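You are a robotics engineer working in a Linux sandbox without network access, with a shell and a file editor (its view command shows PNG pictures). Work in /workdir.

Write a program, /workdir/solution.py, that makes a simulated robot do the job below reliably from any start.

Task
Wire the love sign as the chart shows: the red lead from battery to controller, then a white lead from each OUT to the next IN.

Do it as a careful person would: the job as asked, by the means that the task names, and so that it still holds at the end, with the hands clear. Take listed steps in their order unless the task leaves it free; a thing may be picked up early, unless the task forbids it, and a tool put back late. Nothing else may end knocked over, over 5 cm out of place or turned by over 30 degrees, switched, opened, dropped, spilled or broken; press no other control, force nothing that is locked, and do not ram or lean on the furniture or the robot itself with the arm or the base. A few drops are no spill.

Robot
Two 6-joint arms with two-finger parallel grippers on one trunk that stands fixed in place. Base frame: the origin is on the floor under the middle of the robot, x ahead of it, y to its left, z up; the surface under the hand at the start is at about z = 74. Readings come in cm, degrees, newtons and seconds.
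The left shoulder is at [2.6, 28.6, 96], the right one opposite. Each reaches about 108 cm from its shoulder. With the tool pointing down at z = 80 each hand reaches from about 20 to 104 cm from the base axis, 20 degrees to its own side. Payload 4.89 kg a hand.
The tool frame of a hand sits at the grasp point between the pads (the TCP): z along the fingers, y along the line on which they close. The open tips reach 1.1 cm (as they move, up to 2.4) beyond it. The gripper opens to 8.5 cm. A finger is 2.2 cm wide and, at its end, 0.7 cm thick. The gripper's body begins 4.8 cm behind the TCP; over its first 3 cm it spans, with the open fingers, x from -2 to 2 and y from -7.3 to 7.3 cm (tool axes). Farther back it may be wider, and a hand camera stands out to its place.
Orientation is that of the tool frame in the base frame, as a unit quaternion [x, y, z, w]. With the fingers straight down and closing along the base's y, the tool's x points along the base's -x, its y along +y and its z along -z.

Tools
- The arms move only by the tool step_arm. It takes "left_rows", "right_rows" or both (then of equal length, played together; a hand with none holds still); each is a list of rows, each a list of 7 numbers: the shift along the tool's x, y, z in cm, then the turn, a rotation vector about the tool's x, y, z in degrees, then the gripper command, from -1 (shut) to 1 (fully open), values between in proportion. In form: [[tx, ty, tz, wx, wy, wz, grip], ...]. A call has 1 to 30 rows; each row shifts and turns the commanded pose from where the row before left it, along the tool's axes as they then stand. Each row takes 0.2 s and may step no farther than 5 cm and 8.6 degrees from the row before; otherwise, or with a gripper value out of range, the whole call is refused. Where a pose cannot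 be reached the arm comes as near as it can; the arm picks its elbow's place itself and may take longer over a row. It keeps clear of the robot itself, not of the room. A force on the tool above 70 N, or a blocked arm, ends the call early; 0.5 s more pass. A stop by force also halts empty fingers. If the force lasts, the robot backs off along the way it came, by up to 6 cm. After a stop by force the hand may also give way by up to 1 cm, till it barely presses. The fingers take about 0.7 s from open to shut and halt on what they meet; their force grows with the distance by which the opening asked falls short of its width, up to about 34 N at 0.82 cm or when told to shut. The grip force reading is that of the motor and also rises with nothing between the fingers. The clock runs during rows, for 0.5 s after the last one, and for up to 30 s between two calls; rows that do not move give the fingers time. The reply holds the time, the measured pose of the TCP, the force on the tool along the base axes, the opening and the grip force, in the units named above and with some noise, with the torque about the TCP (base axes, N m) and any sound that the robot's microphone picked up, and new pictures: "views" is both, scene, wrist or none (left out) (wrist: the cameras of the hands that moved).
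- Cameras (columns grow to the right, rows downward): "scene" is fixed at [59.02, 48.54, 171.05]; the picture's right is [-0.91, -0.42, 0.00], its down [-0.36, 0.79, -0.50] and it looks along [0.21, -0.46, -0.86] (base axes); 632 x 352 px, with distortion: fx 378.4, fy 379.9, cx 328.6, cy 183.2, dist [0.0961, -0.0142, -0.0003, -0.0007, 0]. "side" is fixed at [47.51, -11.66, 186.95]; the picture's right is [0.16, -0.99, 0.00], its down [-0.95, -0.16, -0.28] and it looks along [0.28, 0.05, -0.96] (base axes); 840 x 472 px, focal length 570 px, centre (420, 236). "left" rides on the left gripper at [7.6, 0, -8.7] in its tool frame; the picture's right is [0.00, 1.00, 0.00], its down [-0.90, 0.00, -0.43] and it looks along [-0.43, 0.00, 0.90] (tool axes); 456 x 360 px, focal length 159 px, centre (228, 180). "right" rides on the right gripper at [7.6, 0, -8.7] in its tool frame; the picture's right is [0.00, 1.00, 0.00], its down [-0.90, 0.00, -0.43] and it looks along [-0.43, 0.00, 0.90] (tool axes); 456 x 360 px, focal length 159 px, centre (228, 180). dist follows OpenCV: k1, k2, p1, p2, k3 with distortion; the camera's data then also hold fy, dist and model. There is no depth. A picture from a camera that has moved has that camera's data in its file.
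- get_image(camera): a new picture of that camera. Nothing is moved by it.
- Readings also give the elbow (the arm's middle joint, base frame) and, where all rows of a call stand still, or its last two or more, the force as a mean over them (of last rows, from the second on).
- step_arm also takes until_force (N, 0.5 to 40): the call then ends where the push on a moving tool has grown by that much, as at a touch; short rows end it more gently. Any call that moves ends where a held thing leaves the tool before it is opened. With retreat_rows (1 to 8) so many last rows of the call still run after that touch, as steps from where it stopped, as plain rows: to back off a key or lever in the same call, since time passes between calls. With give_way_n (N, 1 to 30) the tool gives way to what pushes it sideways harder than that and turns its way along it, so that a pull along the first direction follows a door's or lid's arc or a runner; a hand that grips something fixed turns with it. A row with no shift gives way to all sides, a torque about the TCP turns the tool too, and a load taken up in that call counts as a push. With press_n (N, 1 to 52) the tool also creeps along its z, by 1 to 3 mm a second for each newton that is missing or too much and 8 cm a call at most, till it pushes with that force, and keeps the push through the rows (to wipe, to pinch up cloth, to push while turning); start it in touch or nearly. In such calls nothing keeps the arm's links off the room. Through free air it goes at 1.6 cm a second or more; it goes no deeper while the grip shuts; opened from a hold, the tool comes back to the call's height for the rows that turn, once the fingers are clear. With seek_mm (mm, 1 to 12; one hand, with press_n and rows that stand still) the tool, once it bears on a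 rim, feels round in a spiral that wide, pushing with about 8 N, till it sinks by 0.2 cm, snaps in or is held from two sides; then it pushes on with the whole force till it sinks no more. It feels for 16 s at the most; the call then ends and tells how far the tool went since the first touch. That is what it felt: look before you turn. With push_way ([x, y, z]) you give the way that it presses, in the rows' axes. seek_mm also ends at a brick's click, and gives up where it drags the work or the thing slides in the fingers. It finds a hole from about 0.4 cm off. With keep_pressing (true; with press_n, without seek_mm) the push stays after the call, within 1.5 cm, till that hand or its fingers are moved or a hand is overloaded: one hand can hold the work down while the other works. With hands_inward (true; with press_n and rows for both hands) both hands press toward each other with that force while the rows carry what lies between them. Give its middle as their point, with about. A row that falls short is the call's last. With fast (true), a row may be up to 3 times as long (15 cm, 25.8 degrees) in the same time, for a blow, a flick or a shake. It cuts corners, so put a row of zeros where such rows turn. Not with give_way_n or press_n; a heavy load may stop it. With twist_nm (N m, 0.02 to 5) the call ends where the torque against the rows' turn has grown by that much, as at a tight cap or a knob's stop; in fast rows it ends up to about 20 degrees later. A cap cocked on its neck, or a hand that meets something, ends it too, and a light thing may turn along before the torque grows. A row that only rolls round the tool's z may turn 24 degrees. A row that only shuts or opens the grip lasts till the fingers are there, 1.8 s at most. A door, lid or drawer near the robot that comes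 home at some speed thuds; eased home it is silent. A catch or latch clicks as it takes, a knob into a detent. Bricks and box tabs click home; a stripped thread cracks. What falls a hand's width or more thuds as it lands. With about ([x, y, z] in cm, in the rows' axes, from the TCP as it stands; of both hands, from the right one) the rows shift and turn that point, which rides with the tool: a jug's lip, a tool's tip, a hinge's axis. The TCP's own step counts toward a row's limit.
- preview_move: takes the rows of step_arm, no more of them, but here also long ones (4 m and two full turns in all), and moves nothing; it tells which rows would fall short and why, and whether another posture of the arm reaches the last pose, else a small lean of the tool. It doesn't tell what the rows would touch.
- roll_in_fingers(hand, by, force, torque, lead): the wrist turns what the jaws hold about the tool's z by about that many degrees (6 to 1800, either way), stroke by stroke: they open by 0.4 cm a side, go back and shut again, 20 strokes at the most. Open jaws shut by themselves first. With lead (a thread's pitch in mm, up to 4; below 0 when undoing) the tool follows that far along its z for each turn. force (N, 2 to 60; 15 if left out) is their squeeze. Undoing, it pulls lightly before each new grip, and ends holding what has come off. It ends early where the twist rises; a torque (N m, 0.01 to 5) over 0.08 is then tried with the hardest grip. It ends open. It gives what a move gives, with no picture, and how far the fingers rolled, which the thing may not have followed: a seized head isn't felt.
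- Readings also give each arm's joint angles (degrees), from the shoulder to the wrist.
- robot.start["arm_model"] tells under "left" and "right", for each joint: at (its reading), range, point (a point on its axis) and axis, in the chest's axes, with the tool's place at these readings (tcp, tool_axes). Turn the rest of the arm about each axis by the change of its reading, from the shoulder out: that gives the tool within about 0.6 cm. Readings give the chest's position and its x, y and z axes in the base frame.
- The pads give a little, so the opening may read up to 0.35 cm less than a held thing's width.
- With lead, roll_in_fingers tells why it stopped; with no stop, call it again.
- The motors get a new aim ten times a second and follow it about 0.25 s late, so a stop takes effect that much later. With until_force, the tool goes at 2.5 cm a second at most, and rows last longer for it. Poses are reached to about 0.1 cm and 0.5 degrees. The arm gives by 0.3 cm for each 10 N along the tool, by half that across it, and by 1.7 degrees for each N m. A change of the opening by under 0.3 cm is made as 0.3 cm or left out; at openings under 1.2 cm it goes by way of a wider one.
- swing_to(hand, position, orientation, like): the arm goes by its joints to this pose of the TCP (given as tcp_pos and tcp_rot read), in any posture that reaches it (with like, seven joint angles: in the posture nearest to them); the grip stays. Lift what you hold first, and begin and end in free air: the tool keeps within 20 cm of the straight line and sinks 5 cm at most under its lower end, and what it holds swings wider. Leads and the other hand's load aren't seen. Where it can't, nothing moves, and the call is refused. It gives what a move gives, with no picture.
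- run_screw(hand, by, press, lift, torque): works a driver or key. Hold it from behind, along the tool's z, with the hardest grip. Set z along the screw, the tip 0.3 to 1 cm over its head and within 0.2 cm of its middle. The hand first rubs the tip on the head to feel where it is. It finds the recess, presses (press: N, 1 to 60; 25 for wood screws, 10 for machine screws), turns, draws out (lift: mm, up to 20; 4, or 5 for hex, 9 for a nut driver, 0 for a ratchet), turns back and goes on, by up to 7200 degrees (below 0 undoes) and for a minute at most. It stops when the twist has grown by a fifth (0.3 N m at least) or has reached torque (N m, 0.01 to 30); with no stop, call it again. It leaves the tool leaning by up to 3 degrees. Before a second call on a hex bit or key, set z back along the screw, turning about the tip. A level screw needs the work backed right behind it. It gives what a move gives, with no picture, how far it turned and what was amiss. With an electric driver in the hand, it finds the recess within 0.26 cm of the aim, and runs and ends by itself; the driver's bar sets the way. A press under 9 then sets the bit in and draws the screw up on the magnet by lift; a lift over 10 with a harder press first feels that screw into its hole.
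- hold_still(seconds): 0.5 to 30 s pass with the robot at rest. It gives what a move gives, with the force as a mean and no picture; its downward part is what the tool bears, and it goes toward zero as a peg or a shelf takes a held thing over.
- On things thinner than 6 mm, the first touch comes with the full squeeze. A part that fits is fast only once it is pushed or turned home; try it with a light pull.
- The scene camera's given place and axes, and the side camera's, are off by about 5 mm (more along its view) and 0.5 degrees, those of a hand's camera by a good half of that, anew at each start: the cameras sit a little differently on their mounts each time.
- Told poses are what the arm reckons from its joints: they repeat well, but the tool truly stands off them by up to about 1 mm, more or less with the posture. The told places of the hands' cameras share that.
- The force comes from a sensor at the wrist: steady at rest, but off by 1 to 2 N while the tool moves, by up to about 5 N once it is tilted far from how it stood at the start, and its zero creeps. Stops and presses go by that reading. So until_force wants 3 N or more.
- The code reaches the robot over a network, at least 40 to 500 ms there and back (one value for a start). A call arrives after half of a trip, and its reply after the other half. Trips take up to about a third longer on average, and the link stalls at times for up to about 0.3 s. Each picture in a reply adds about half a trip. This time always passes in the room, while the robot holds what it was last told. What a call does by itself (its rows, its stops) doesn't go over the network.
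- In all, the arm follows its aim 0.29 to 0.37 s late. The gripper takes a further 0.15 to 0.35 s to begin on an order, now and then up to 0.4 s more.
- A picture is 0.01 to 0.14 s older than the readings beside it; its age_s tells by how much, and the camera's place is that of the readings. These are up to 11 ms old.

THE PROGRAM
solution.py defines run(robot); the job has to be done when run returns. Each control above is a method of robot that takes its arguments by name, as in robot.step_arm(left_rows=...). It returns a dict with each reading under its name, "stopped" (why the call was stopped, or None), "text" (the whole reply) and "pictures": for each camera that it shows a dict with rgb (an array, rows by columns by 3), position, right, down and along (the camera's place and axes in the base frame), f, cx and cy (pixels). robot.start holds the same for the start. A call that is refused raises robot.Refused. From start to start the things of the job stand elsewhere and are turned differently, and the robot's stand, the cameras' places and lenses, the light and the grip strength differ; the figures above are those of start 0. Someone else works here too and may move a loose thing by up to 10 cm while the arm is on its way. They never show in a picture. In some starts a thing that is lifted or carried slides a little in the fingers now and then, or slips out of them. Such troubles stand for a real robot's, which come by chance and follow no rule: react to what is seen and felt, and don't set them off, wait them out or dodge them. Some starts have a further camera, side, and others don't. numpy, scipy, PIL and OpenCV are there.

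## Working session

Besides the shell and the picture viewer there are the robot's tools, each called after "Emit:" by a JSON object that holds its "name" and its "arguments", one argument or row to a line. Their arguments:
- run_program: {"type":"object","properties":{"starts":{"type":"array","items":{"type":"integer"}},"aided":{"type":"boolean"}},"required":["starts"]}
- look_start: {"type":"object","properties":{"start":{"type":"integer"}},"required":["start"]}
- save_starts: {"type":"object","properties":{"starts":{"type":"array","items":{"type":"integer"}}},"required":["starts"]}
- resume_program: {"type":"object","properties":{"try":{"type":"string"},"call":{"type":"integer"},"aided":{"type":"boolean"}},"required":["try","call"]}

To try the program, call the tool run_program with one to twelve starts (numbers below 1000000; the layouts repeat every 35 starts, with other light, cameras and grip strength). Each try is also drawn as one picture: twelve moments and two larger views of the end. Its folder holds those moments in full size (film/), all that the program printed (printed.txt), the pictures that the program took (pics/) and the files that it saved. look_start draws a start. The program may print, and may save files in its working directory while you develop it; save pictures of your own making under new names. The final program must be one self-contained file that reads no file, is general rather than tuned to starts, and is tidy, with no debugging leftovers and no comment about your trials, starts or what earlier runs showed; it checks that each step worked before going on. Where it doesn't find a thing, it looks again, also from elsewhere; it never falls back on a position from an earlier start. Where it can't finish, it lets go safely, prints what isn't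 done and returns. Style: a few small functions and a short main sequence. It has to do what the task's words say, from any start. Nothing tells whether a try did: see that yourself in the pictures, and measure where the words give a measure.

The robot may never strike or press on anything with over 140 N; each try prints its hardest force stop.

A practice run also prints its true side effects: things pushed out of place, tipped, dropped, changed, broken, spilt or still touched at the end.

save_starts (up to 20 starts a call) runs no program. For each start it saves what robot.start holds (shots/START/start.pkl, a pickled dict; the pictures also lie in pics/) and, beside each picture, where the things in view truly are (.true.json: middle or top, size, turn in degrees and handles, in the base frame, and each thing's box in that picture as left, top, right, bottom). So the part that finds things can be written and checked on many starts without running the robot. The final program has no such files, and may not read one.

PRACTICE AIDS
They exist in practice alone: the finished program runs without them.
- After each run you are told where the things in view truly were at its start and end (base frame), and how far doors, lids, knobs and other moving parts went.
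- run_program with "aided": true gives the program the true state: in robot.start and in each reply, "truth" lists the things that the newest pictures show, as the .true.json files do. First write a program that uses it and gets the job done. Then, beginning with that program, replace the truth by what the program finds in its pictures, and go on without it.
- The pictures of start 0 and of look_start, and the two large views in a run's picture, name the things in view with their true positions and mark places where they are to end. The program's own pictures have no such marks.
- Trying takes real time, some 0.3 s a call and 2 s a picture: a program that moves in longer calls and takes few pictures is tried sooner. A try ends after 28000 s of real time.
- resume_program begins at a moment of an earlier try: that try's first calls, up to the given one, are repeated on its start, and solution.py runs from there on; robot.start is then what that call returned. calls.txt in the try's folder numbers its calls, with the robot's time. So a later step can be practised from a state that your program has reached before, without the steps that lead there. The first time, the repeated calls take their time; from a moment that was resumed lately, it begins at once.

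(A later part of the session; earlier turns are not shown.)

```bash
cd /workdir && sed -n 421,830p src/sol.py
```

```text
    def shut(self, widths):
        self.opening, self.widths, self.sounds = 0.0, widths, ""
        self.send([np.zeros(6)])
        self.check_grip()

    def check_grip(self):
        if not self.widths[0] < self.read("grip_width") < self.widths[1]:
            raise Setback("the fingers do not hold the lead")

    def carry(self, points, yaw=None, pace=2.0, **options):
        self.go(points, yaw, pace=pace, **options)
        self.check_grip()

    def let_go(self):
        self.opening = NARROW_OPENING
        self.send([np.zeros(6)])
        self.move(self.point + 7.0 * UP)

    def put_down(self, row):
        if self.read("grip_width") > CORD_GRIP[0]:
            point = self.point + max(0.0, row.depth(self.point) - 24.0) * row.inward
            self.move([point, np.r_[point[:2], row.table + PLUG_RADIUS + 0.2]], pace=0.5, until_force=5.0)
        self.let_go()

    def look(self):
        return Camera(self.robot.get_image(camera=self.side)["pictures"][self.side], self.mount)

    def look_from(self, point, yaw, lean):
        self.go(point, yaw, lean)
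        return self.look()

    @property
    def parked(self):
        return gap(self.point, self.home) < 1.0

    def park(self):
        if not self.parked:
            self.move(np.r_[self.point[:2], max(self.point[2], self.home[2] - 14.0)], lean=self.lean)
            self.move(self.home, 0.0)


class Cell:
    """Both hands and what is known of the sign."""

    def __init__(self, robot):
        self.robot, self.hands = robot, [Hand(robot, "left"), Hand(robot, "right")]
        self.row, self.surveyed, self.tried, self.sidestep = None, [], [], 0.0

    def use(self, hand):
        for other in self.hands:
            if other is not hand:
                other.park()
        return hand

    def nearest(self, point):
        return self.use(min(self.hands, key=lambda hand: gap(hand.base, point)))


# ---------------------------------------------------------------- the sign

def merged(rings):
    """One ring for each socket, from left to right; of two sights of a socket the earlier counts."""
    kept = []
    for ring in rings:
        if all(gap(ring.point, other.point) > 3.0 for other in kept):
            kept.append(ring)
    return sorted(kept, key=lambda ring: -ring.point[1])


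def study_sockets(hand, sidestep):
    """Find the sockets on this hand's side and use them to calibrate its camera."""
    level = NOMINAL_TABLE + SOCKET_HEIGHT
    for ahead, aside in product((63.0, 53.0), (12.0, 28.0, -4.0)):
        rings = merged(find_rings(hand.look_from([ahead, aside * hand.sign, level + 14.0], 0.0, 45.0), level))
        if len(rings) >= 5:
            break
    else:
        raise Setback("the sockets are not in sight")
    middle = min((ring.point for ring in rings[1:-1]), key=lambda point: abs(point[1] - 14.0 * hand.sign))
    views = [((-11, 0, 8.5), 0, 45), ((-8.5, 7, 5.5), -55, 30), ((-8.5, -7, 5.5), 55, 30), ((-6.5, 0, 6), 0, 15),
             ((-6.5, 9 * hand.sign, 6), 0, 25), ((-18, 16 * hand.sign, 10), 0, 45)]
    pictures = [hand.look_from(middle + [0, sidestep, 0] + offset, yaw, lean).picture for offset, yaw, lean in views]
    hand.mount, level = calibrate(pictures[:-1], level)
    cameras = [Camera(picture, hand.mount) for picture in pictures]
    return [(np.linalg.norm(ring.point - camera.position), ring)
            for camera in cameras for ring in find_rings(camera, level)]


def find_row(cell):
    sights = [sight for hand in cell.hands for sight in study_sockets(cell.use(hand), cell.sidestep)]
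    rings = merged(ring for _, ring in sorted(sights, key=lambda sight: sight[0]))
    if [ring.red for ring in rings] != [True] * 2 + [False] * 8:
        raise Setback("the two red and eight white sockets are not all in sight")
    cell.row = Row([ring.point for ring in rings])
    return True


def find_socket(hand, row, index, views):
    """Look at an empty socket from one place after another until it is seen, and note where it is."""
    for back, aside, height, lean in views:
        place = row.sockets[index] - back * row.inward + aside * row.left + height * UP
        if row.locate(hand.look_from(place, row.facing, lean), index):
            return True
    return False


def back_box(cell, index):
    """Slide a socket's box square against the rail, which has to hold it against the plug."""
    row = cell.row
    middle = row.sockets[index] + (-1) ** index * SOCKET_PITCH / 2 * row.left + 0.8 * UP
    hand = cell.nearest(middle)
    hand.opening = 7.0
    hand.go([middle - 5.5 * row.inward + 8.0 * UP, middle - 5.5 * row.inward], row.facing, 15.0)
    for _ in range(6):
        hand.move(middle + (row.depth(middle) - 0.6) * row.inward, lean=15.0, pace=0.3, until_force=20.0)
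        if row.depth(hand.point) < 1.15:
            break
    row.sockets[index] += (hand.point - middle) @ row.inward * row.inward + 1.0 * row.inward
    hand.go([hand.point - 2.0 * row.inward, hand.point - 2.0 * row.inward + 5.0 * UP], lean=15.0)
    hand.opening = NARROW_OPENING
    if not find_socket(hand, row, index, CLOSE_VIEWS) or abs(row.depth(row.sockets[index])) > 0.5:
        raise Setback("a box does not stand against the rail")
    return True


# ---------------------------------------------------------------- choosing

def view_table(cell, point):
    row = cell.row
    place = point + (row.depth(point) - 13.5) * row.inward + cell.sidestep * row.left
    return cell.nearest(place).look_from(np.r_[place[:2], row.table + 22.0], row.facing, 10.0)


def survey(cell, red):
    """The leads of one colour that lie loose, once for each of their plugs."""
    row = cell.row
    places = np.linspace(row.sockets[0] + 13.0 * row.left, row.sockets[-1] - 13.0 * row.left, 5)
    if cell.hands[0].parked:
        places = places[::-1]
    table = Map([view_table(cell, place) for place in places], row)
    cell.surveyed = [plug for plug in table.plugs(red) if not row.seated(plug)]
    return [table.lead(plug, *table.follow(red, plug, cell.surveyed)) for plug in cell.surveyed]


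def plugged_leads(cell, camera, sockets):
    """The leads in some sockets, each with its free plug if it has one; plugs that lie as surveyed are not theirs."""
    row, table, red = cell.row, Map([camera], cell.row), sockets[0] < 2
    tails = camera.meet(camera.project(row.seat(sockets) - PLUG_TAIL * row.inward), table.corner, UP)
    ends = [Plug(tail + PLUG_TAIL * row.inward, row.facing, 1.0) for tail in tails]
    loose = [plug for plug in table.plugs(red)
             if not row.seated(plug) and not any(unmoved(plug, old) for old in cell.surveyed)]
    traces = [table.follow(red, end, ends + loose) for end in ends]
    return [table.lead(next((plug for plug in loose if plug is found), None), path[::-1], end)
            for end, (path, found) in zip(ends, traces)]


def unmoved(plug, old):
    return gap(plug.point, old.point) < 1.0 and abs(wrap(plug.yaw - old.yaw)) < 25


def grip_point(plug):
    return plug.point - HOLD_BACK * heading(plug.yaw)


def can_grip(hand, row, point, yaw, roll=0.0):
    """Whether the hand reaches there and keeps clear of the boxes and letters."""
    rotation, _ = hand.posture(point, yaw, LEAN, roll)
    return hand.reaches(point, yaw, roll) and not row.blocks(point + rotation.apply(GRIPPER_CORNERS))


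def takers_for(cell, index):
    """The hands that reach a socket."""
    seat = cell.row.seat(index) - HOLD_BACK * cell.row.inward
    return [hand for hand in cell.hands if hand.reaches(seat, cell.row.facing)] or [cell.nearest(seat)]


def holds_on(cell, lead):
    """The ways to grip a lead: by its plug, with the hand upright or rolled, or by the cord some way back from it."""
    places = [(lead.path[i], bearing(lead.path[i - 2] - lead.path[i + 2]), 0.0, PLUG_TAIL + i * CORD_STEP)
              for i in range(3, len(lead.path) - 12, 2)]
    if lead.plug:
        places += [(grip_point(lead.plug), lead.plug.yaw, roll, 0.0) for roll in (0.0, 10.0, -10.0)]
    for hand, (point, yaw, roll, back) in product(cell.hands, places):
        point = np.r_[point[:2], cell.row.table + PLUG_RADIUS]
        if can_grip(hand, cell.row, point, yaw, roll):
            yield Hold(hand, point, yaw, roll, back, lead)


def hold_cost(cell, index, hold):
    """Prefer a plug that lies in the open, in reach of the socket's hand, on the lead farthest left."""
    row, between_fingers = cell.row, lattice(np.arange(-1.25, 1.3, 0.125), np.arange(-2.0, 2.1, 0.25))
    crowding = np.mean(hold.lead.clutter(placed(between_fingers, hold.point, hold.yaw)) > 0.5)
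    return (700 * crowding + 120 * (hold.back > 0) + 3 * hold.back + 40 * (hold.hand not in takers_for(cell, index))
            + 5 * abs(hold.roll) + 100 * (hold.lead.far is None) + 80 * row.among_loops(hold.point)
            + 150 * sum(gap(hold.point, point) < 2.0 for point in cell.tried)
            - 3 * hold.lead.path.mean(0) @ row.left + 0.2 * gap(hold.point, hold.hand.base))


def place_costs(cell, index, lead, places):
    """For some (point, yaw) places of a lead's plug, best first, how hard it would be to take it there for a socket."""
    row, takers = cell.row, takers_for(cell, index)
    spots = lattice(np.arange(-16.0, 3.1, 0.25), np.arange(-5.0, 5.1, 0.25))
    weights = np.where(spots[:, 0] < -3.0, 0.3 * np.exp(-(spots[:, 1] / 2.0) ** 2), np.exp(-(spots[:, 1] / 3.5) ** 2))
    costs = 2.5 * np.arange(len(places))
    for number, (point, yaw) in enumerate(places):
        point = np.r_[point[:2], row.table + PLUG_RADIUS]
        costs[number] += 1400 * np.average(lead.clutter(placed(spots, point, yaw)), weights=weights)
        for nearby in placed(lattice((0.0,), (-2.5, 2.5)), point, yaw):
            costs[number] += 120 * (not any(can_grip(hand, row, nearby, yaw) for hand in takers))
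    return costs


def best_hold(cell, index, leads, extra_costs):
    options = [(hold_cost(cell, index, hold) + extra, hold)
               for lead, extra in zip(leads, extra_costs) for hold in holds_on(cell, lead)]
    if not options:
        raise Setback("no lead lies where it can be taken")
    return min(options, key=lambda option: option[0])[1]


# ---------------------------------------------------------------- handling

def take(cell, hold, red):
    """Grip a lead, a plug only after a closer look; gives how far above their nominal height the fingers shut."""
    row, hand, point, yaw = cell.row, cell.use(hold.hand), hold.point, hold.yaw
    cell.tried.append(point)
    hand.opening = NARROW_OPENING
    hand.go(point + 8.5 * UP, yaw)
    if hold.back == 0:
        table = Map([hand.look()], row, PLUG_RADIUS)
        plug = table.fit_plug(table.layers[red], hold.lead.plug.point, yaw)
        point, yaw = np.r_[grip_point(plug)[:2], point[2]], plug.yaw
        if plug.score < 0.3 or gap(point, hold.point) > 1.2:
            raise Setback("the plug is no longer where it was")
    angles = yaw, 0.0 if hold.back else LEAN, hold.roll
    hand.go([point + 3.0 * UP, point + 1.4 * UP], *angles)
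    hand.move(point - 0.5 * UP, *angles, pace=0.15, until_force=4.0)
    if hold.back == 0 and hold.roll == 0:
        hand.go(hand.point + 0.08 * UP)
    hand.shut(CORD_GRIP if hold.back else PLUG_GRIP)
    return hand.point[2] - point[2]


def hoist(hand, row):
    """Lift the held lead away from the boxes until it hangs free, and stop if it snags."""
    low = hand.point + 3.0 * UP
    clear = low - max(0.0, 9.0 - row.depth(low)) * row.inward
    hand.carry([low, clear])
    hand.carry(hand.within_reach(np.r_[clear[:2], row.table + HANG_HEIGHT]), pace=0.5, until_force=6.0)


def lay(hand, row, end, yaw):
    """Lift the held lead clear, then lay it out straight behind the fingers, which end at the given place."""
    hoist(hand, row)
    heights = np.arange(28.0, end[2] - row.table, -2.0)
    path = [np.r_[(end - 24.0 * (height / 28.0) ** 2 * heading(yaw))[:2], row.table + height] for height in heights]
    hand.carry(np.r_[path[0][:2], row.table + HANG_HEIGHT], yaw)
    hand.robot.hold_still(seconds=2.0)
    hand.carry(path + [end])


def push_in(hand, row):
    travel = row.depth(hand.point) - PLUG_HALF - HOLD_BACK
    hand.move(hand.point + (travel + 1.2) * row.inward, pace=0.15, until_force=22.0)


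def push_home(hand, row, index, rise):
    """Push the held plug into a socket, rocking it if it sticks; lets go and is true only once it has clicked."""
    if not find_socket(hand, row, index, CLOSE_VIEWS):
        return False
    ready = row.seat(index) - (HOLD_BACK + PIN_LENGTH + 0.8) * row.inward + (rise + PLUG_SAG) * UP
    hand.carry(ready + 1.5 * UP, row.facing)
    for lift in (0.0, 0.25, -0.25):
        hand.carry(ready + lift * UP)
        hand.go(ready + lift * UP)
        push_in(hand, row)
        for dip in (0.0, 3.0, 3.0, -9.0):
            if not hand.clicked:
                hand.press(row.inward, 24.0, hand.point + (HOLD_BACK + PLUG_HALF + PIN_LENGTH / 2) * row.inward, dip)
        if hand.clicked:
            row.clicked[index] = True
            hand.let_go()
            return True
    hand.go([ready, ready - 3.0 * row.inward + 3.0 * UP], pace=1.0)
    return False


def plug_first(cell, index):
    """Plug a loose lead into an OUT socket with its other end laid ready, or else lay it where that can be done."""
    row, leads = cell.row, survey(cell, index < 2)
    end, yaws = row.sockets[index] - 5.5 * row.inward + 3.0 * UP, row.facing + np.array([65, 70, 60, 75, 80, 57, 85])
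    landings = [(end - LANDING_DISTANCE * heading(yaw - 2.5), yaw + 193.0) for yaw in yaws]
    landing_costs = partial(place_costs, cell, index + 1, places=landings)
    hold = best_hold(cell, index, leads, [landing_costs(lead).min() for lead in leads])
    hand, rise = hold.hand, take(cell, hold, index < 2)
    if hold.back == 0 and hand in takers_for(cell, index):
        lay(hand, row, end, yaws[landing_costs(hold.lead).argmin()])
        if push_home(hand, row, index, rise):
            return
    yaw = row.facing - 90.0 * hand.sign
    places = [((row.face - depth) * row.inward + ahead * heading(yaw), yaw)
              for ahead, depth in product((4, 0, 8), (19, 17, 21, 15, 12))]
    point = places[place_costs(cell, index, hold.lead, places).argmin()][0] - hold.back * heading(yaw)
    lay(hand, row, np.r_[point[:2], hold.point[2] + rise + 0.1], yaw)
    hand.let_go()


def plug_second(cell, index, lead):
    """Plug in the free end of a lead that is plugged in next door, or else move it to where that can be done."""
    row, hold = cell.row, best_hold(cell, index, [lead], [0.0])
    hand, rise = hold.hand, take(cell, hold, index < 2)
    hand.carry(hand.point + 4.0 * UP + 1.5 * heading(bearing(row.sockets[index] - hand.point)))
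    if hold.back == 0 and hand in takers_for(cell, index) and push_home(hand, row, index, rise):
        return
    anchor, side = row.sockets[index ^ 1] - 5.5 * row.inward, (-1) ** index
    yaws = row.facing + side * np.array([115, 125, 105, 135, 100, 145, 160])
    places = [(anchor + distance * heading(yaw), yaw - 15.0 * side) for distance, yaw in product((21.0, 17.0), yaws)]
    point, yaw = places[place_costs(cell, index, lead, places).argmin()]
    point = np.r_[(point - hold.back * heading(yaw))[:2], hold.point[2] + rise + 0.1]
    hand.carry([point + 4.0 * UP, point], yaw)
    hand.let_go()


def correct(cell, index, plug, pull):
    """Grip a plug that sits in a socket, and either pull it out and lay it down or push it back to the rail."""
    row, hand = cell.row, cell.use(takers_for(cell, index)[0])
    point = np.r_[grip_point(plug)[:2], row.level]
    hand.opening = NARROW_OPENING
    hand.go([point + 6.0 * UP, point], row.facing)
    hand.shut(PLUG_GRIP)
    if pull:
        down = np.r_[(point - 8.0 * row.inward)[:2], row.table + PLUG_RADIUS + 0.2]
        hand.carry([point - 3.0 * row.inward, down], pace=1.0)
    else:
        push_in(hand, row)
    hand.let_go()


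def plug_in_socket(cell, camera, index):
    """The plug that sits in a socket; none if the socket is seen to be empty."""
    row, raised = cell.row, Map([camera], cell.row, SOCKET_HEIGHT)
    starts = [row.seat(index) - back * row.inward for back in (0.0, 2.0, 4.0)]
    fits = [raised.fit_plug(raised.layers[index < 2], start, row.facing) for start in starts]
    plug = next((fit for fit in fits if fit.score > 0.6 and abs(wrap(fit.yaw - row.facing)) < 25), None)
    expected = plug and row.clicked[index]
    if expected and row.depth(plug.point) < HOME_DEPTH:
        return plug
    views = WIDE_VIEWS if expected else WIDE_VIEWS + CLOSE_VIEWS
    if row.locate(camera, index) or find_socket(cell.nearest(row.sockets[index]), row, index, views):
        row.clicked[index] = False
        return None
    if not plug:
        raise Setback("a socket is not in sight")
    return plug


def advance(cell, out):
    """Look at an OUT and the IN after it and do the next thing that they need; true once a lead joins them."""
    row, camera = cell.row, view_table(cell, cell.row.sockets[out + 1] - 5.0 * cell.row.left)
    plugs = {index: plug_in_socket(cell, camera, index) for index in (out, out + 1)}
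    filled = [index for index in plugs if plugs[index]]
    astray = [index for index in filled if not row.clicked[index] or row.depth(plugs[index].point) >= HOME_DEPTH]
    unbacked = [index for index in plugs if index not in filled and row.depth(row.sockets[index]) > 0.8]
    if astray:
        correct(cell, astray[0], plugs[astray[0]], pull=not row.clicked[astray[0]])
    elif unbacked:
        back_box(cell, unbacked[0])
    elif not filled:
        plug_first(cell, out)
    elif len(filled) == 1:
        plug_second(cell, filled[0] ^ 1, *plugged_leads(cell, camera, filled))
    elif any(lead.plug for lead in plugged_leads(cell, camera, filled)):
        correct(cell, out + 1, plugs[out + 1], pull=True)
    else:
        return True
    return False


def persist(step, cell, *arguments):
    """Repeat a step until it reports success; after a setback, put down what is held and look from elsewhere."""
    cell.tried, cell.sidestep = [], 0.0
    for attempt in range(ATTEMPTS):
        try:
            if step(cell, *arguments):
                return True
        except (Setback, cell.robot.Refused) as setback:
            print("Trying again:", setback)
            cell.sidestep = (4.0, -4.0, 0.0)[attempt % 3]
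            for hand in cell.hands:
                if hand.opening == 0.0:
                    hand.put_down(cell.row)
    return False


def run(robot):
    cell, links = Cell(robot), range(len(BOXES) - 1)
    wired = [False for _ in links]
    if persist(find_row, cell):
        for end_socket in (2 * len(links) - 1, 0):
            persist(back_box, cell, end_socket)
        for link in [*links, *links]:  # the second round checks every lead again and mends what came loose
            if link == 0 or wired[0]:
                wired[link] = persist(advance, cell, 2 * link)
    for hand in cell.hands:
        hand.park()
    for link in links:
        if not wired[link]:
            print(f"Not done: the lead from {BOXES[link]} to {BOXES[link + 1]}")
```

Emit:
{"name": "run_program", "arguments": {
  "starts": [1003,2117,3229,4441,5552,6667,7771,8888,12345,54321,271828,914159],
  "aided": false
}}

```text
start 1003: the program ran to its end; ended at 710 s after 343 calls; force stops 0; side effects: none; picture: runs/029_start1003/film.png
truly, at the start (base frame, cm): red lead middle [80.0, 7.3, 74.4]; red plug middle [77.4, 22.0, 74.7], turned 8.0 degrees; red plug middle [81.5, -7.5, 74.7], turned -172.0 degrees; white lead middle [75.6, 24.5, 74.4]; white plug middle [78.6, 39.1, 74.7], turned 170.0 degrees; white plug middle [73.7, 9.7, 74.7], turned -9.0 degrees; white lead middle [64.8, 20.5, 74.3]; white plug middle [68.7, 34.9, 74.7], turned -17.0 degrees; white plug middle [60.0, 6.3, 74.7], turned 163.0 degrees; white lead middle [62.5, -17.2, 74.4]; white plug middle [58.7, -2.8, 74.7], turned -163.0 degrees; white plug middle [67.4, -31.3, 74.7], turned 17.0 degrees; white lead middle [71.5, -24.2, 74.3]; white plug middle [73.4, -9.3, 74.7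], turned -9.0 degrees; white plug middle [68.7, -38.8, 74.7], turned 171.0 degrees; sign battery middle [89.2, 27.5, 76.6], turned -90.0 degrees
truly, at the end (base frame, cm): red lead middle [75.2, 20.8, 75.2]; red plug middle [83.5, 24.2, 76.3], turned -89.0 degrees; red plug middle [83.5, 17.7, 76.3], turned -91.0 degrees; white lead middle [75.4, 8.3, 75.1]; white plug middle [83.5, 11.2, 76.3], turned 81.0 degrees; white plug middle [83.5, 4.7, 76.3], turned -91.0 degrees; white lead middle [75.4, -5.1, 75.3]; white plug middle [83.5, -1.8, 76.3], turned -89.0 degrees; white plug middle [83.5, -8.2, 76.3], turned -90.0 degrees; white lead middle [75.2, -17.9, 75.2]; white plug middle [83.5, -21.3, 76.3], turned 89.0 degrees; white plug middle [83.5, -14.7, 76.3], turned 93.0 degrees; white lead middle [75.3, -30.9, 75.1]; white plug middle [83.5, -34.2, 76.3], turned 86.0 degrees; white plug middle [83.5, -27.7, 76.3], turned -91.0 degrees

start 2117: the program ran to its end; ended at 3203 s after 1308 calls; force stops 0; side effects: none; picture: runs/029_start2117/film.png
truly, at the start (base frame, cm): red lead middle [82.6, 23.2, 74.3]; red plug middle [84.6, 38.0, 74.7], turned -6.0 degrees; red plug middle [80.8, 8.5, 74.7], turned -177.0 degrees; white lead middle [73.5, 9.8, 74.3]; white plug middle [70.7, 24.4, 74.7], turned -167.0 degrees; white plug middle [77.4, -4.6, 74.7], turned 13.0 degrees; white lead middle [73.1, 20.5, 74.5]; white plug middle [72.9, 35.4, 74.7], turned 2.0 degrees; white plug middle [70.1, 6.0, 74.7], turned 165.0 degrees; white lead middle [75.6, -36.6, 74.4]; white plug middle [78.2, -21.9, 74.7], turned 172.0 degrees; white plug middle [73.9, -51.5, 74.7], turned -8.0 degrees; white lead middle [66.1, -20.0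, 74.3]; white plug middle [62.3, -5.5, 74.7], turned 13.0 degrees; white plug middle [68.9, -34.7, 74.7], turned -167.0 degrees; sign battery middle [88.3, 23.2, 76.8], turned -80.0 degrees
truly, at the end (base frame, cm): red lead middle [68.9, 10.4, 75.0]; red plug middle [68.2, 23.3, 74.9], turned 158.0 degrees; red plug middle [70.2, -2.8, 74.7], turned -29.0 degrees; white lead middle [73.8, 9.9, 74.3]; white plug middle [70.7, 24.5, 74.7], turned -167.0 degrees; white plug middle [77.3, -4.6, 74.7], turned 11.0 degrees; white lead middle [74.0, 20.3, 74.4]; white plug middle [72.9, 35.2, 74.7], turned 1.0 degrees; white plug middle [73.8, 5.4, 74.7], turned 177.0 degrees; white lead middle [75.6, -36.6, 74.4]; white plug middle [78.2, -21.9, 74.7], turned 172.0 degrees; white plug middle [73.9, -51.5, 74.7], turned -8.0 degrees; white lead middle [66.1, -20.0, 74.3]; white plug middle [62.3, -5.5, 74.7], turned 12.0 degrees; white plug middle [69.0, -34.6, 74.7], turned -167.0 degrees
Trying again: the fingers do not hold the lead
Trying again: the fingers do not hold the lead
Trying again: the fingers do not hold the lead
Not done: the lead from battery to controller
Not done: the lead from controller to l
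Not done: the lead from l to o
Not done: the lead from o to v
Not done: the lead from v to e

start 3229: the program ran to its end; ended at 704 s after 350 calls; force stops 0; side effects: none; picture: runs/029_start3229/film.png
truly, at the start (base frame, cm): red lead middle [76.1, 13.0, 74.4]; red plug middle [75.9, 27.9, 74.7], turned -1.0 degrees; red plug middle [75.2, -1.9, 74.7], turned 179.0 degrees; white lead middle [70.8, 22.9, 74.4]; white plug middle [74.0, 37.4, 74.7], turned 169.0 degrees; white plug middle [68.5, 8.1, 74.7], turned -11.0 degrees; white lead middle [64.5, 20.6, 74.3]; white plug middle [63.7, 35.5, 74.7], turned 1.0 degrees; white plug middle [64.3, 5.7, 74.7], turned -179.0 degrees; white lead middle [77.8, -23.2, 74.4]; white plug middle [79.2, -8.4, 74.7], turned 177.0 degrees; white plug middle [77.5, -38.1, 74.7], turned -3.0 degrees; white lead middle [71.8, -31.8, 74.3]; white plug middle [69.0, -17.1, 74.7], turned 9.0 degrees; white plug middle [73.7, -46.6, 74.7], turned -171.0 degrees; neon v letter middle [89.3, -24.5, 82.1], turned -90.0 degrees
truly, at the end (base frame, cm): red lead middle [75.2, 20.9, 75.1]; red plug middle [83.5, 24.5, 76.2], turned -83.0 degrees; red plug middle [83.5, 17.7, 76.3], turned -91.0 degrees; white lead middle [75.4, 8.4, 75.1]; white plug middle [83.5, 11.2, 76.3], turned 88.0 degrees; white plug middle [83.5, 4.7, 76.3], turned -89.0 degrees; white lead middle [75.3, -5.1, 75.2]; white plug middle [83.5, -1.8, 76.3], turned -89.0 degrees; white plug middle [83.5, -8.3, 76.3], turned -90.0 degrees; white lead middle [75.3, -30.8, 75.2]; white plug middle [83.5, -34.5, 76.3], turned 90.0 degrees; white plug middle [83.5, -27.8, 76.3], turned 93.0 degrees; white lead middle [75.3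, -18.2, 75.3]; white plug middle [83.5, -21.3, 76.3], turned 90.0 degrees; white plug middle [83.5, -14.8, 76.3], turned 91.0 degrees

start 4441: the program ran to its end; ended at 727 s after 347 calls; force stops 0; side effects: none; picture: runs/029_start4441/film.png
truly, at the start (base frame, cm): red lead middle [81.6, 12.9, 74.4]; red plug middle [82.0, 27.9, 74.7], turned -3.0 degrees; red plug middle [80.2, -1.9, 74.7], turned 177.0 degrees; white lead middle [73.1, 23.5, 74.4]; white plug middle [74.5, 38.4, 74.7], turned 177.0 degrees; white plug middle [72.8, 8.6, 74.7], turned -3.0 degrees; white lead middle [65.3, 12.7, 74.3]; white plug middle [63.7, 27.5, 74.7], turned 4.0 degrees; white plug middle [66.0, -2.2, 74.7], turned -176.0 degrees; white lead middle [70.4, -24.9, 74.4]; white plug middle [76.9, -11.5, 74.7], turned 156.0 degrees; white plug middle [64.8, -38.8, 74.7], turned -24.0 degrees; white lead middle [59.2, -18.1, 74.3]; white plug middle [59.4, -3.2, 74.7], turned -3.0 degrees; white plug middle [58.0, -33.0, 74.7], turned 177.0 degrees; neon v letter middle [89.3, -24.5, 82.1], turned -90.0 degrees
truly, at the end (base frame, cm): red lead middle [75.4, 20.6, 75.1]; red plug middle [83.5, 17.7, 76.3], turned 90.0 degrees; red plug middle [83.5, 24.3, 76.2], turned -99.0 degrees; white lead middle [75.4, 8.3, 75.1]; white plug middle [83.5, 11.2, 76.3], turned 90.0 degrees; white plug middle [83.5, 4.8, 76.3], turned -90.0 degrees; white lead middle [75.3, -5.0, 75.2]; white plug middle [83.5, -1.7, 76.2], turned -81.0 degrees; white plug middle [83.5, -8.2, 76.3], turned -90.0 degrees; white lead middle [75.3, -31.0, 75.2]; white plug middle [83.5, -35.1, 76.3], turned 90.0 degrees; white plug middle [83.5, -27.7, 76.3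], turned -87.0 degrees; white lead middle [75.3, -18.3, 75.2]; white plug middle [83.5, -21.2, 76.3], turned 88.0 degrees; white plug middle [83.5, -14.7, 76.3], turned -90.0 degrees

start 5552: the program ran to its end; ended at 831 s after 354 calls; force stops 0; side effects: none; picture: runs/029_start5552/film.png
truly, at the start (base frame, cm): red lead middle [86.3, 21.6, 74.4]; red plug middle [89.2, 36.3, 74.7], turned -13.0 degrees; red plug middle [82.5, 7.2, 74.7], turned 167.0 degrees; white lead middle [73.5, 19.2, 74.4]; white plug middle [74.6, 34.1, 74.7], turned 178.0 degrees; white plug middle [73.5, 4.3, 74.7], turned -2.0 degrees; white lead middle [80.4, 9.0, 74.3]; white plug middle [78.3, 23.8, 74.7], turned 6.0 degrees; white plug middle [81.6, -5.9, 74.7], turned -174.0 degrees; white lead middle [81.6, -35.8, 74.4]; white plug middle [85.3, -21.3, 74.7], turned 168.0 degrees; white plug middle [78.8, -50.5, 74.7], turned -12.0 degrees; white lead middle [74.1, -22.4, 74.3]; white plug middle [77.2, -7.8, 74.7], turned -14.0 degrees; white plug middle [70.0, -36.7, 74.7], turned 166.0 degrees; sign battery middle [93.6, 22.9, 76.6], turned -89.0 degrees
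truly, at the end (base frame, cm): red lead middle [80.3, 15.7, 75.2]; red plug middle [88.5, 19.6, 76.3], turned -91.0 degrees; red plug middle [88.5, 12.8, 76.3], turned -90.0 degrees; white lead middle [80.3, 3.2, 75.2]; white plug middle [88.5, 6.3, 76.3], turned 90.0 degrees; white plug middle [88.5, -0.2, 76.3], turned -93.0 degrees; white lead middle [80.4, -10.4, 75.1]; white plug middle [88.5, -13.2, 76.3], turned 89.0 degrees; white plug middle [88.5, -6.7, 76.3], turned -92.0 degrees; white lead middle [80.3, -36.1, 75.3]; white plug middle [88.5, -40.2, 76.3], turned 91.0 degrees; white plug middle [88.5, -32.7, 76.3], turned 91.0 degrees; white lead middle [80.3, -23.0, 75.1]; white plug middle [88.5, -26.2, 76.3], turned -88.0 degrees; white plug middle [88.5, -19.7, 76.3], turned -91.0 degrees

start 6667: the program ran to its end; ended at 1952 s after 895 calls; force stops 0; side effects: none; picture: runs/029_start6667/film.png
truly, at the start (base frame, cm): red lead middle [82.6, 23.2, 74.3]; red plug middle [84.6, 38.0, 74.7], turned -6.0 degrees; red plug middle [80.8, 8.5, 74.7], turned -177.0 degrees; white lead middle [73.5, 9.8, 74.3]; white plug middle [70.7, 24.4, 74.7], turned -167.0 degrees; white plug middle [77.4, -4.6, 74.7], turned 13.0 degrees; white lead middle [73.1, 20.5, 74.5]; white plug middle [72.9, 35.4, 74.7], turned 2.0 degrees; white plug middle [70.1, 6.0, 74.7], turned 165.0 degrees; white lead middle [75.6, -36.6, 74.4]; white plug middle [78.2, -21.9, 74.7], turned 172.0 degrees; white plug middle [73.9, -51.5, 74.7], turned -8.0 degrees; white lead middle [66.1, -20.0, 74.3]; white plug middle [62.3, -5.5, 74.7], turned 13.0 degrees; white plug middle [68.9, -34.7, 74.7], turned -167.0 degrees; sign battery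 middle [88.3, 23.2, 76.8], turned -80.0 degrees
truly, at the end (base frame, cm): red lead middle [76.8, 17.2, 76.6]; red plug middle [83.5, 24.9, 76.3], turned -90.0 degrees; red plug middle [83.5, 12.7, 76.3], turned -89.0 degrees; white lead middle [75.4, -9.7, 75.1]; white plug middle [83.5, -6.8, 76.3], turned 89.0 degrees; white plug middle [83.5, -13.2, 76.3], turned -89.0 degrees; white lead middle [75.2, 2.9, 75.2]; white plug middle [83.5, 6.2, 76.3], turned -90.0 degrees; white plug middle [83.5, -0.3, 76.3], turned -90.0 degrees; white lead middle [75.3, -35.8, 75.3]; white plug middle [83.5, -39.6, 76.3], turned 89.0 degrees; white plug middle [83.5, -32.7, 76.3], turned 90.0 degrees; white lead middle [75.3, -23.0, 75.2]; white plug middle [83.5, -26.2, 76.3], turned -86.0 degrees; white plug middle [83.5, -19.7, 76.3], turned -90.0 degrees
Trying again: the fingers do not hold the lead

start 7771: the program ran to its end; ended at 833 s after 409 calls; force stops 0; side effects: none; picture: runs/029_start7771/film.png
truly, at the start (base frame, cm): red lead middle [83.2, 13.2, 74.5]; red plug middle [83.3, 28.0, 74.7], turned 0.0 degrees; red plug middle [82.0, -1.7, 74.7], turned -179.0 degrees; white lead middle [82.1, 10.7, 74.3]; white plug middle [78.5, 25.2, 74.7], turned -164.0 degrees; white plug middle [86.8, -3.5, 74.7], turned 17.0 degrees; white lead middle [73.3, 28.3, 74.3]; white plug middle [73.6, 43.3, 74.7], turned -3.0 degrees; white plug middle [72.0, 13.5, 74.7], turned 177.0 degrees; white lead middle [80.9, -27.9, 74.4]; white plug middle [81.5, -12.9, 74.7], turned 179.0 degrees; white plug middle [81.3, -42.8, 74.7], turned -1.0 degrees; white lead middle [74.3, -24.7, 74.3]; white plug middle [73.8, -9.8, 74.7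], turned 0.0 degrees; white plug middle [73.8, -39.6, 74.7], turned 180.0 degrees; neon e letter middle [90.5, -38.3, 82.2], turned -103.0 degrees
truly, at the end (base frame, cm): red lead middle [80.2, 20.6, 75.6]; red plug middle [88.5, 24.5, 76.3], turned -90.0 degrees; red plug middle [88.5, 17.8, 76.3], turned -90.0 degrees; white lead middle [80.5, -30.5, 75.2]; white plug middle [88.5, -27.7, 76.3], turned 90.0 degrees; white plug middle [88.5, -34.8, 76.3], turned 91.0 degrees; white lead middle [80.3, 8.1, 75.3]; white plug middle [88.5, 11.3, 76.4], turned -101.0 degrees; white plug middle [88.5, 4.8, 76.3], turned -90.0 degrees; white lead middle [80.3, -17.7, 75.3]; white plug middle [88.5, -21.2, 76.3], turned 90.0 degrees; white plug middle [88.5, -14.7, 76.3], turned 90.0 degrees; white lead middle [80.3, -5.0, 75.1]; white plug middle [88.5, -8.2, 76.3], turned 83.0 degrees; white plug middle [88.5, -1.7, 76.3], turned -91.0 degrees
Trying again: the fingers do not hold the lead

start 8888: the program ran to its end; ended at 757 s after 354 calls; force stops 0; side effects: none; picture: runs/029_start8888/film.png
truly, at the start (base frame, cm): red lead middle [81.0, 15.3, 74.4]; red plug middle [78.1, 29.9, 74.7], turned 9.0 degrees; red plug middle [83.0, 0.5, 74.7], turned -170.0 degrees; white lead middle [78.0, 33.5, 74.4]; white plug middle [83.3, 47.4, 74.7], turned 161.0 degrees; white plug middle [73.8, 19.2, 74.7], turned -18.0 degrees; white lead middle [68.9, 24.6, 74.3]; white plug middle [66.9, 39.4, 74.7], turned 6.0 degrees; white plug middle [69.9, 9.7, 74.7], turned -174.0 degrees; white lead middle [79.1, -21.0, 74.4]; white plug middle [78.8, -6.1, 74.7], turned -177.0 degrees; white plug middle [80.4, -35.9, 74.7], turned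 3.0 degrees; white lead middle [74.1, -22.6, 74.3]; white plug middle [73.4, -7.7, 74.7], turned 1.0 degrees; white plug middle [73.8, -37.5, 74.7], turned -179.0 degrees; sign battery middle [92.4, 32.9, 76.6], turned -93.0 degrees
truly, at the end (base frame, cm): red lead middle [80.4, 25.9, 75.1]; red plug middle [88.5, 22.7, 76.3], turned 85.0 degrees; red plug middle [88.5, 29.7, 76.3], turned -91.0 degrees; white lead middle [80.3, 13.2, 75.2]; white plug middle [88.5, 9.7, 76.3], turned 89.0 degrees; white plug middle [88.5, 16.2, 76.3], turned 91.0 degrees; white lead middle [80.3, 0.0, 75.2]; white plug middle [88.5, 3.2, 76.3], turned -91.0 degrees; white plug middle [88.5, -3.2, 76.3], turned -90.0 degrees; white lead middle [80.3, -26.0, 75.2]; white plug middle [88.5, -29.8, 76.3], turned 88.0 degrees; white plug middle [88.5, -22.7, 76.3], turned 92.0 degrees; white lead middle [80.3, -13.2, 75.1]; white plug middle [88.5, -16.2, 76.3], turned 88.0 degrees; white plug middle [88.5, -9.7, 76.3], turned -92.0 degrees

start 12345: the program ran to its end; ended at 710 s after 351 calls; force stops 0; side effects: none; picture: runs/029_start12345/film.png
truly, at the start (base frame, cm): red lead middle [79.4, 10.6, 74.3]; red plug middle [79.7, 25.5, 74.7], turned 3.0 degrees; red plug middle [78.2, -4.3, 74.7], turned 177.0 degrees; white lead middle [81.9, 30.0, 74.4]; white plug middle [85.2, 44.5, 74.7], turned 171.0 degrees; white plug middle [77.2, 15.9, 74.7], turned -36.0 degrees; white lead middle [63.8, 25.3, 74.3]; white plug middle [61.0, 40.0, 74.7], turned 9.0 degrees; white plug middle [65.7, 10.5, 74.7], turned -171.0 degrees; white lead middle [67.2, -17.5, 74.4]; white plug middle [72.5, -3.5, 74.7], turned 161.0 degrees; white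 plug middle [62.8, -31.7, 74.7], turned -19.0 degrees; white lead middle [68.6, -28.3, 74.3]; white plug middle [70.8, -13.5, 74.7], turned -10.0 degrees; white plug middle [65.5, -42.9, 74.7], turned 170.0 degrees; sign battery middle [89.2, 28.0, 76.6], turned -90.0 degrees
truly, at the end (base frame, cm): red lead middle [75.4, 20.5, 76.8]; red plug middle [83.5, 17.8, 76.3], turned 94.0 degrees; red plug middle [83.5, 24.7, 76.3], turned -91.0 degrees; white lead middle [75.3, 8.3, 75.2]; white plug middle [83.5, 4.8, 76.3], turned 89.0 degrees; white plug middle [83.5, 11.3, 76.3], turned -154.0 degrees; white lead middle [75.4, -5.4, 75.3]; white plug middle [83.5, -1.7, 76.3], turned -90.0 degrees; white plug middle [83.5, -8.2, 76.3], turned -90.0 degrees; white lead middle [75.4, -18.1, 75.2]; white plug middle [83.5, -21.3, 76.3], turned -90.0 degrees; white plug middle [83.5, -14.7, 76.3], turned -90.0 degrees; white lead middle [75.3, -31.2, 75.1]; white plug middle [83.5, -34.7, 76.3], turned 68.0 degrees; white plug middle [83.5, -27.7, 76.3], turned -93.0 degrees

start 54321: the program ran to its end; ended at 849 s after 379 calls; force stops 0; side effects: none; picture: runs/029_start54321/film.png
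truly, at the start (base frame, cm): red lead middle [83.2, 13.1, 74.5]; red plug middle [83.3, 28.0, 74.7], turned 0.0 degrees; red plug middle [82.0, -1.7, 74.7], turned -179.0 degrees; white lead middle [82.1, 10.7, 74.3]; white plug middle [78.5, 25.2, 74.7], turned -164.0 degrees; white plug middle [86.8, -3.5, 74.7], turned 17.0 degrees; white lead middle [73.4, 28.3, 74.3]; white plug middle [73.7, 43.2, 74.7], turned -3.0 degrees; white plug middle [72.1, 13.4, 74.7], turned 177.0 degrees; white lead middle [80.9, -27.9, 74.4]; white plug middle [81.5, -13.0, 74.7], turned 179.0 degrees; white plug middle [81.2, -42.8, 74.7], turned -1.0 degrees; white lead middle [74.2, -24.7, 74.3]; white plug middle [73.8, -9.8, 74.7], turned 0.0 degrees; white plug middle [73.7, -39.6, 74.7], turned 180.0 degrees; neon v letter middle [94.3, -24.5, 82.1], turned -90.0 degrees
truly, at the end (base frame, cm): red lead middle [80.2, 20.6, 75.6]; red plug middle [88.5, 24.4, 76.3], turned -90.0 degrees; red plug middle [88.5, 17.8, 76.3], turned -90.0 degrees; white lead middle [80.5, -30.6, 75.2]; white plug middle [88.5, -27.7, 76.3], turned 90.0 degrees; white plug middle [88.5, -34.8, 76.3], turned 91.0 degrees; white lead middle [80.3, 8.1, 75.4]; white plug middle [88.5, 11.3, 76.4], turned -102.0 degrees; white plug middle [88.5, 4.7, 76.3], turned -91.0 degrees; white lead middle [80.2, -17.7, 75.2]; white plug middle [88.5, -21.2, 76.3], turned 89.0 degrees; white plug middle [88.5, -14.8, 76.2], turned 100.0 degrees; white lead middle [80.3, -5.0, 75.1]; white plug middle [88.5, -8.3, 76.3], turned 81.0 degrees; white plug middle [88.5, -1.7, 76.3], turned -89.0 degrees

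start 271828: the program ran to its end; ended at 768 s after 353 calls; force stops 0; side effects: none; picture: runs/029_start271828/film.png
truly, at the start (base frame, cm): red lead middle [77.5, 2.2, 74.4]; red plug middle [72.6, 16.2, 74.7], turned 17.0 degrees; red plug middle [81.4, -12.3, 74.7], turned -163.0 degrees; white lead middle [76.8, 25.1, 74.4]; white plug middle [72.7, 39.4, 74.7], turned -162.0 degrees; white plug middle [81.8, 11.0, 74.7], turned 18.0 degrees; white lead middle [63.5, 15.5, 74.3]; white plug middle [60.0, 30.0, 74.7], turned 11.0 degrees; white plug middle [65.9, 0.7, 74.7], turned -169.0 degrees; white lead middle [68.7, -23.7, 74.4]; white plug middle [72.3, -9.2, 74.7], turned 168.0 degrees; white plug middle [66.0, -38.4, 74.7], turned -12.0 degrees; white lead middle [60.7, -24.4, 74.3]; white plug middle [60.6, -9.5, 74.7], turned -2.0 degrees; white plug middle [59.8, -39.3, 74.7], turned 178.0 degrees; sign battery middle [88.4, 23.0, 76.6], turned -92.0 degrees
truly, at the end (base frame, cm): red lead middle [75.2, 16.2, 75.4]; red plug middle [83.5, 19.8, 76.4], turned -98.0 degrees; red plug middle [83.5, 12.7, 76.3], turned -90.0 degrees; white lead middle [75.3, 3.2, 75.1]; white plug middle [83.5, 6.2, 76.2], turned 80.0 degrees; white plug middle [83.5, -0.3, 76.3], turned -88.0 degrees; white lead middle [75.7, -11.4, 75.2]; white plug middle [83.5, -6.8, 76.3], turned -91.0 degrees; white plug middle [83.5, -13.3, 76.2], turned -91.0 degrees; white lead middle [75.3, -22.7, 75.2]; white plug middle [83.5, -26.3, 76.3], turned 96.0 degrees; white plug middle [83.5, -19.7, 76.3], turned -89.0 degrees; white lead middle [75.3, -36.0, 75.2]; white plug middle [83.5, -39.3, 76.3], turned 94.0 degrees; white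 plug middle [83.5, -32.8, 76.3], turned -89.0 degrees

start 914159: the program ran to its end; ended at 794 s after 358 calls; force stops 0; side effects: none; picture: runs/029_start914159/film.png
truly, at the start (base frame, cm): red lead middle [76.5, 5.1, 74.4]; red plug middle [73.4, 19.7, 74.7], turned 10.0 degrees; red plug middle [78.5, -9.7, 74.7], turned -170.0 degrees; white lead middle [71.1, 14.0, 74.4]; white plug middle [72.8, 28.8, 74.7], turned 176.0 degrees; white plug middle [70.4, -0.9, 74.7], turned -4.0 degrees; white lead middle [63.4, 19.9, 74.3]; white plug middle [64.1, 34.8, 74.7], turned -5.0 degrees; white plug middle [61.7, 5.1, 74.7], turned 175.0 degrees; white lead middle [78.7, -33.3, 74.4]; white plug middle [78.7, -18.4, 74.7], turned -178.0 degrees; white plug middle [79.7, -48.2, 74.7], turned 2.0 degrees; white lead middle [64.7, -22.5, 74.3]; white plug middle [59.8, -8.4, 74.7], turned 17.0 degrees; white plug middle [68.6, -37.0, 74.7], turned -163.0 degrees; sign battery middle [89.2, 22.5, 76.6], turned -90.0 degrees
truly, at the end (base frame, cm): red lead middle [75.4, 15.8, 75.1]; red plug middle [83.5, 12.7, 76.3], turned 89.0 degrees; red plug middle [83.5, 19.2, 76.3], turned -90.0 degrees; white lead middle [75.4, -9.6, 75.1]; white plug middle [83.5, -6.7, 76.3], turned 91.0 degrees; white plug middle [83.5, -13.2, 76.3], turned -90.0 degrees; white lead middle [75.3, 2.9, 75.2]; white plug middle [83.5, 6.2, 76.3], turned -91.0 degrees; white plug middle [83.5, -0.2, 76.3], turned -90.0 degrees; white lead middle [75.3, -36.0, 75.3]; white plug middle [83.5, -39.7, 76.3], turned 91.0 degrees; white plug middle [83.5, -32.7, 76.3], turned 91.0 degrees; white lead middle [75.3, -23.2, 75.3]; white plug middle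 [83.5, -19.7, 76.3], turned -90.0 degrees; white plug middle [83.5, -26.2, 76.3], turned -90.0 degrees
```

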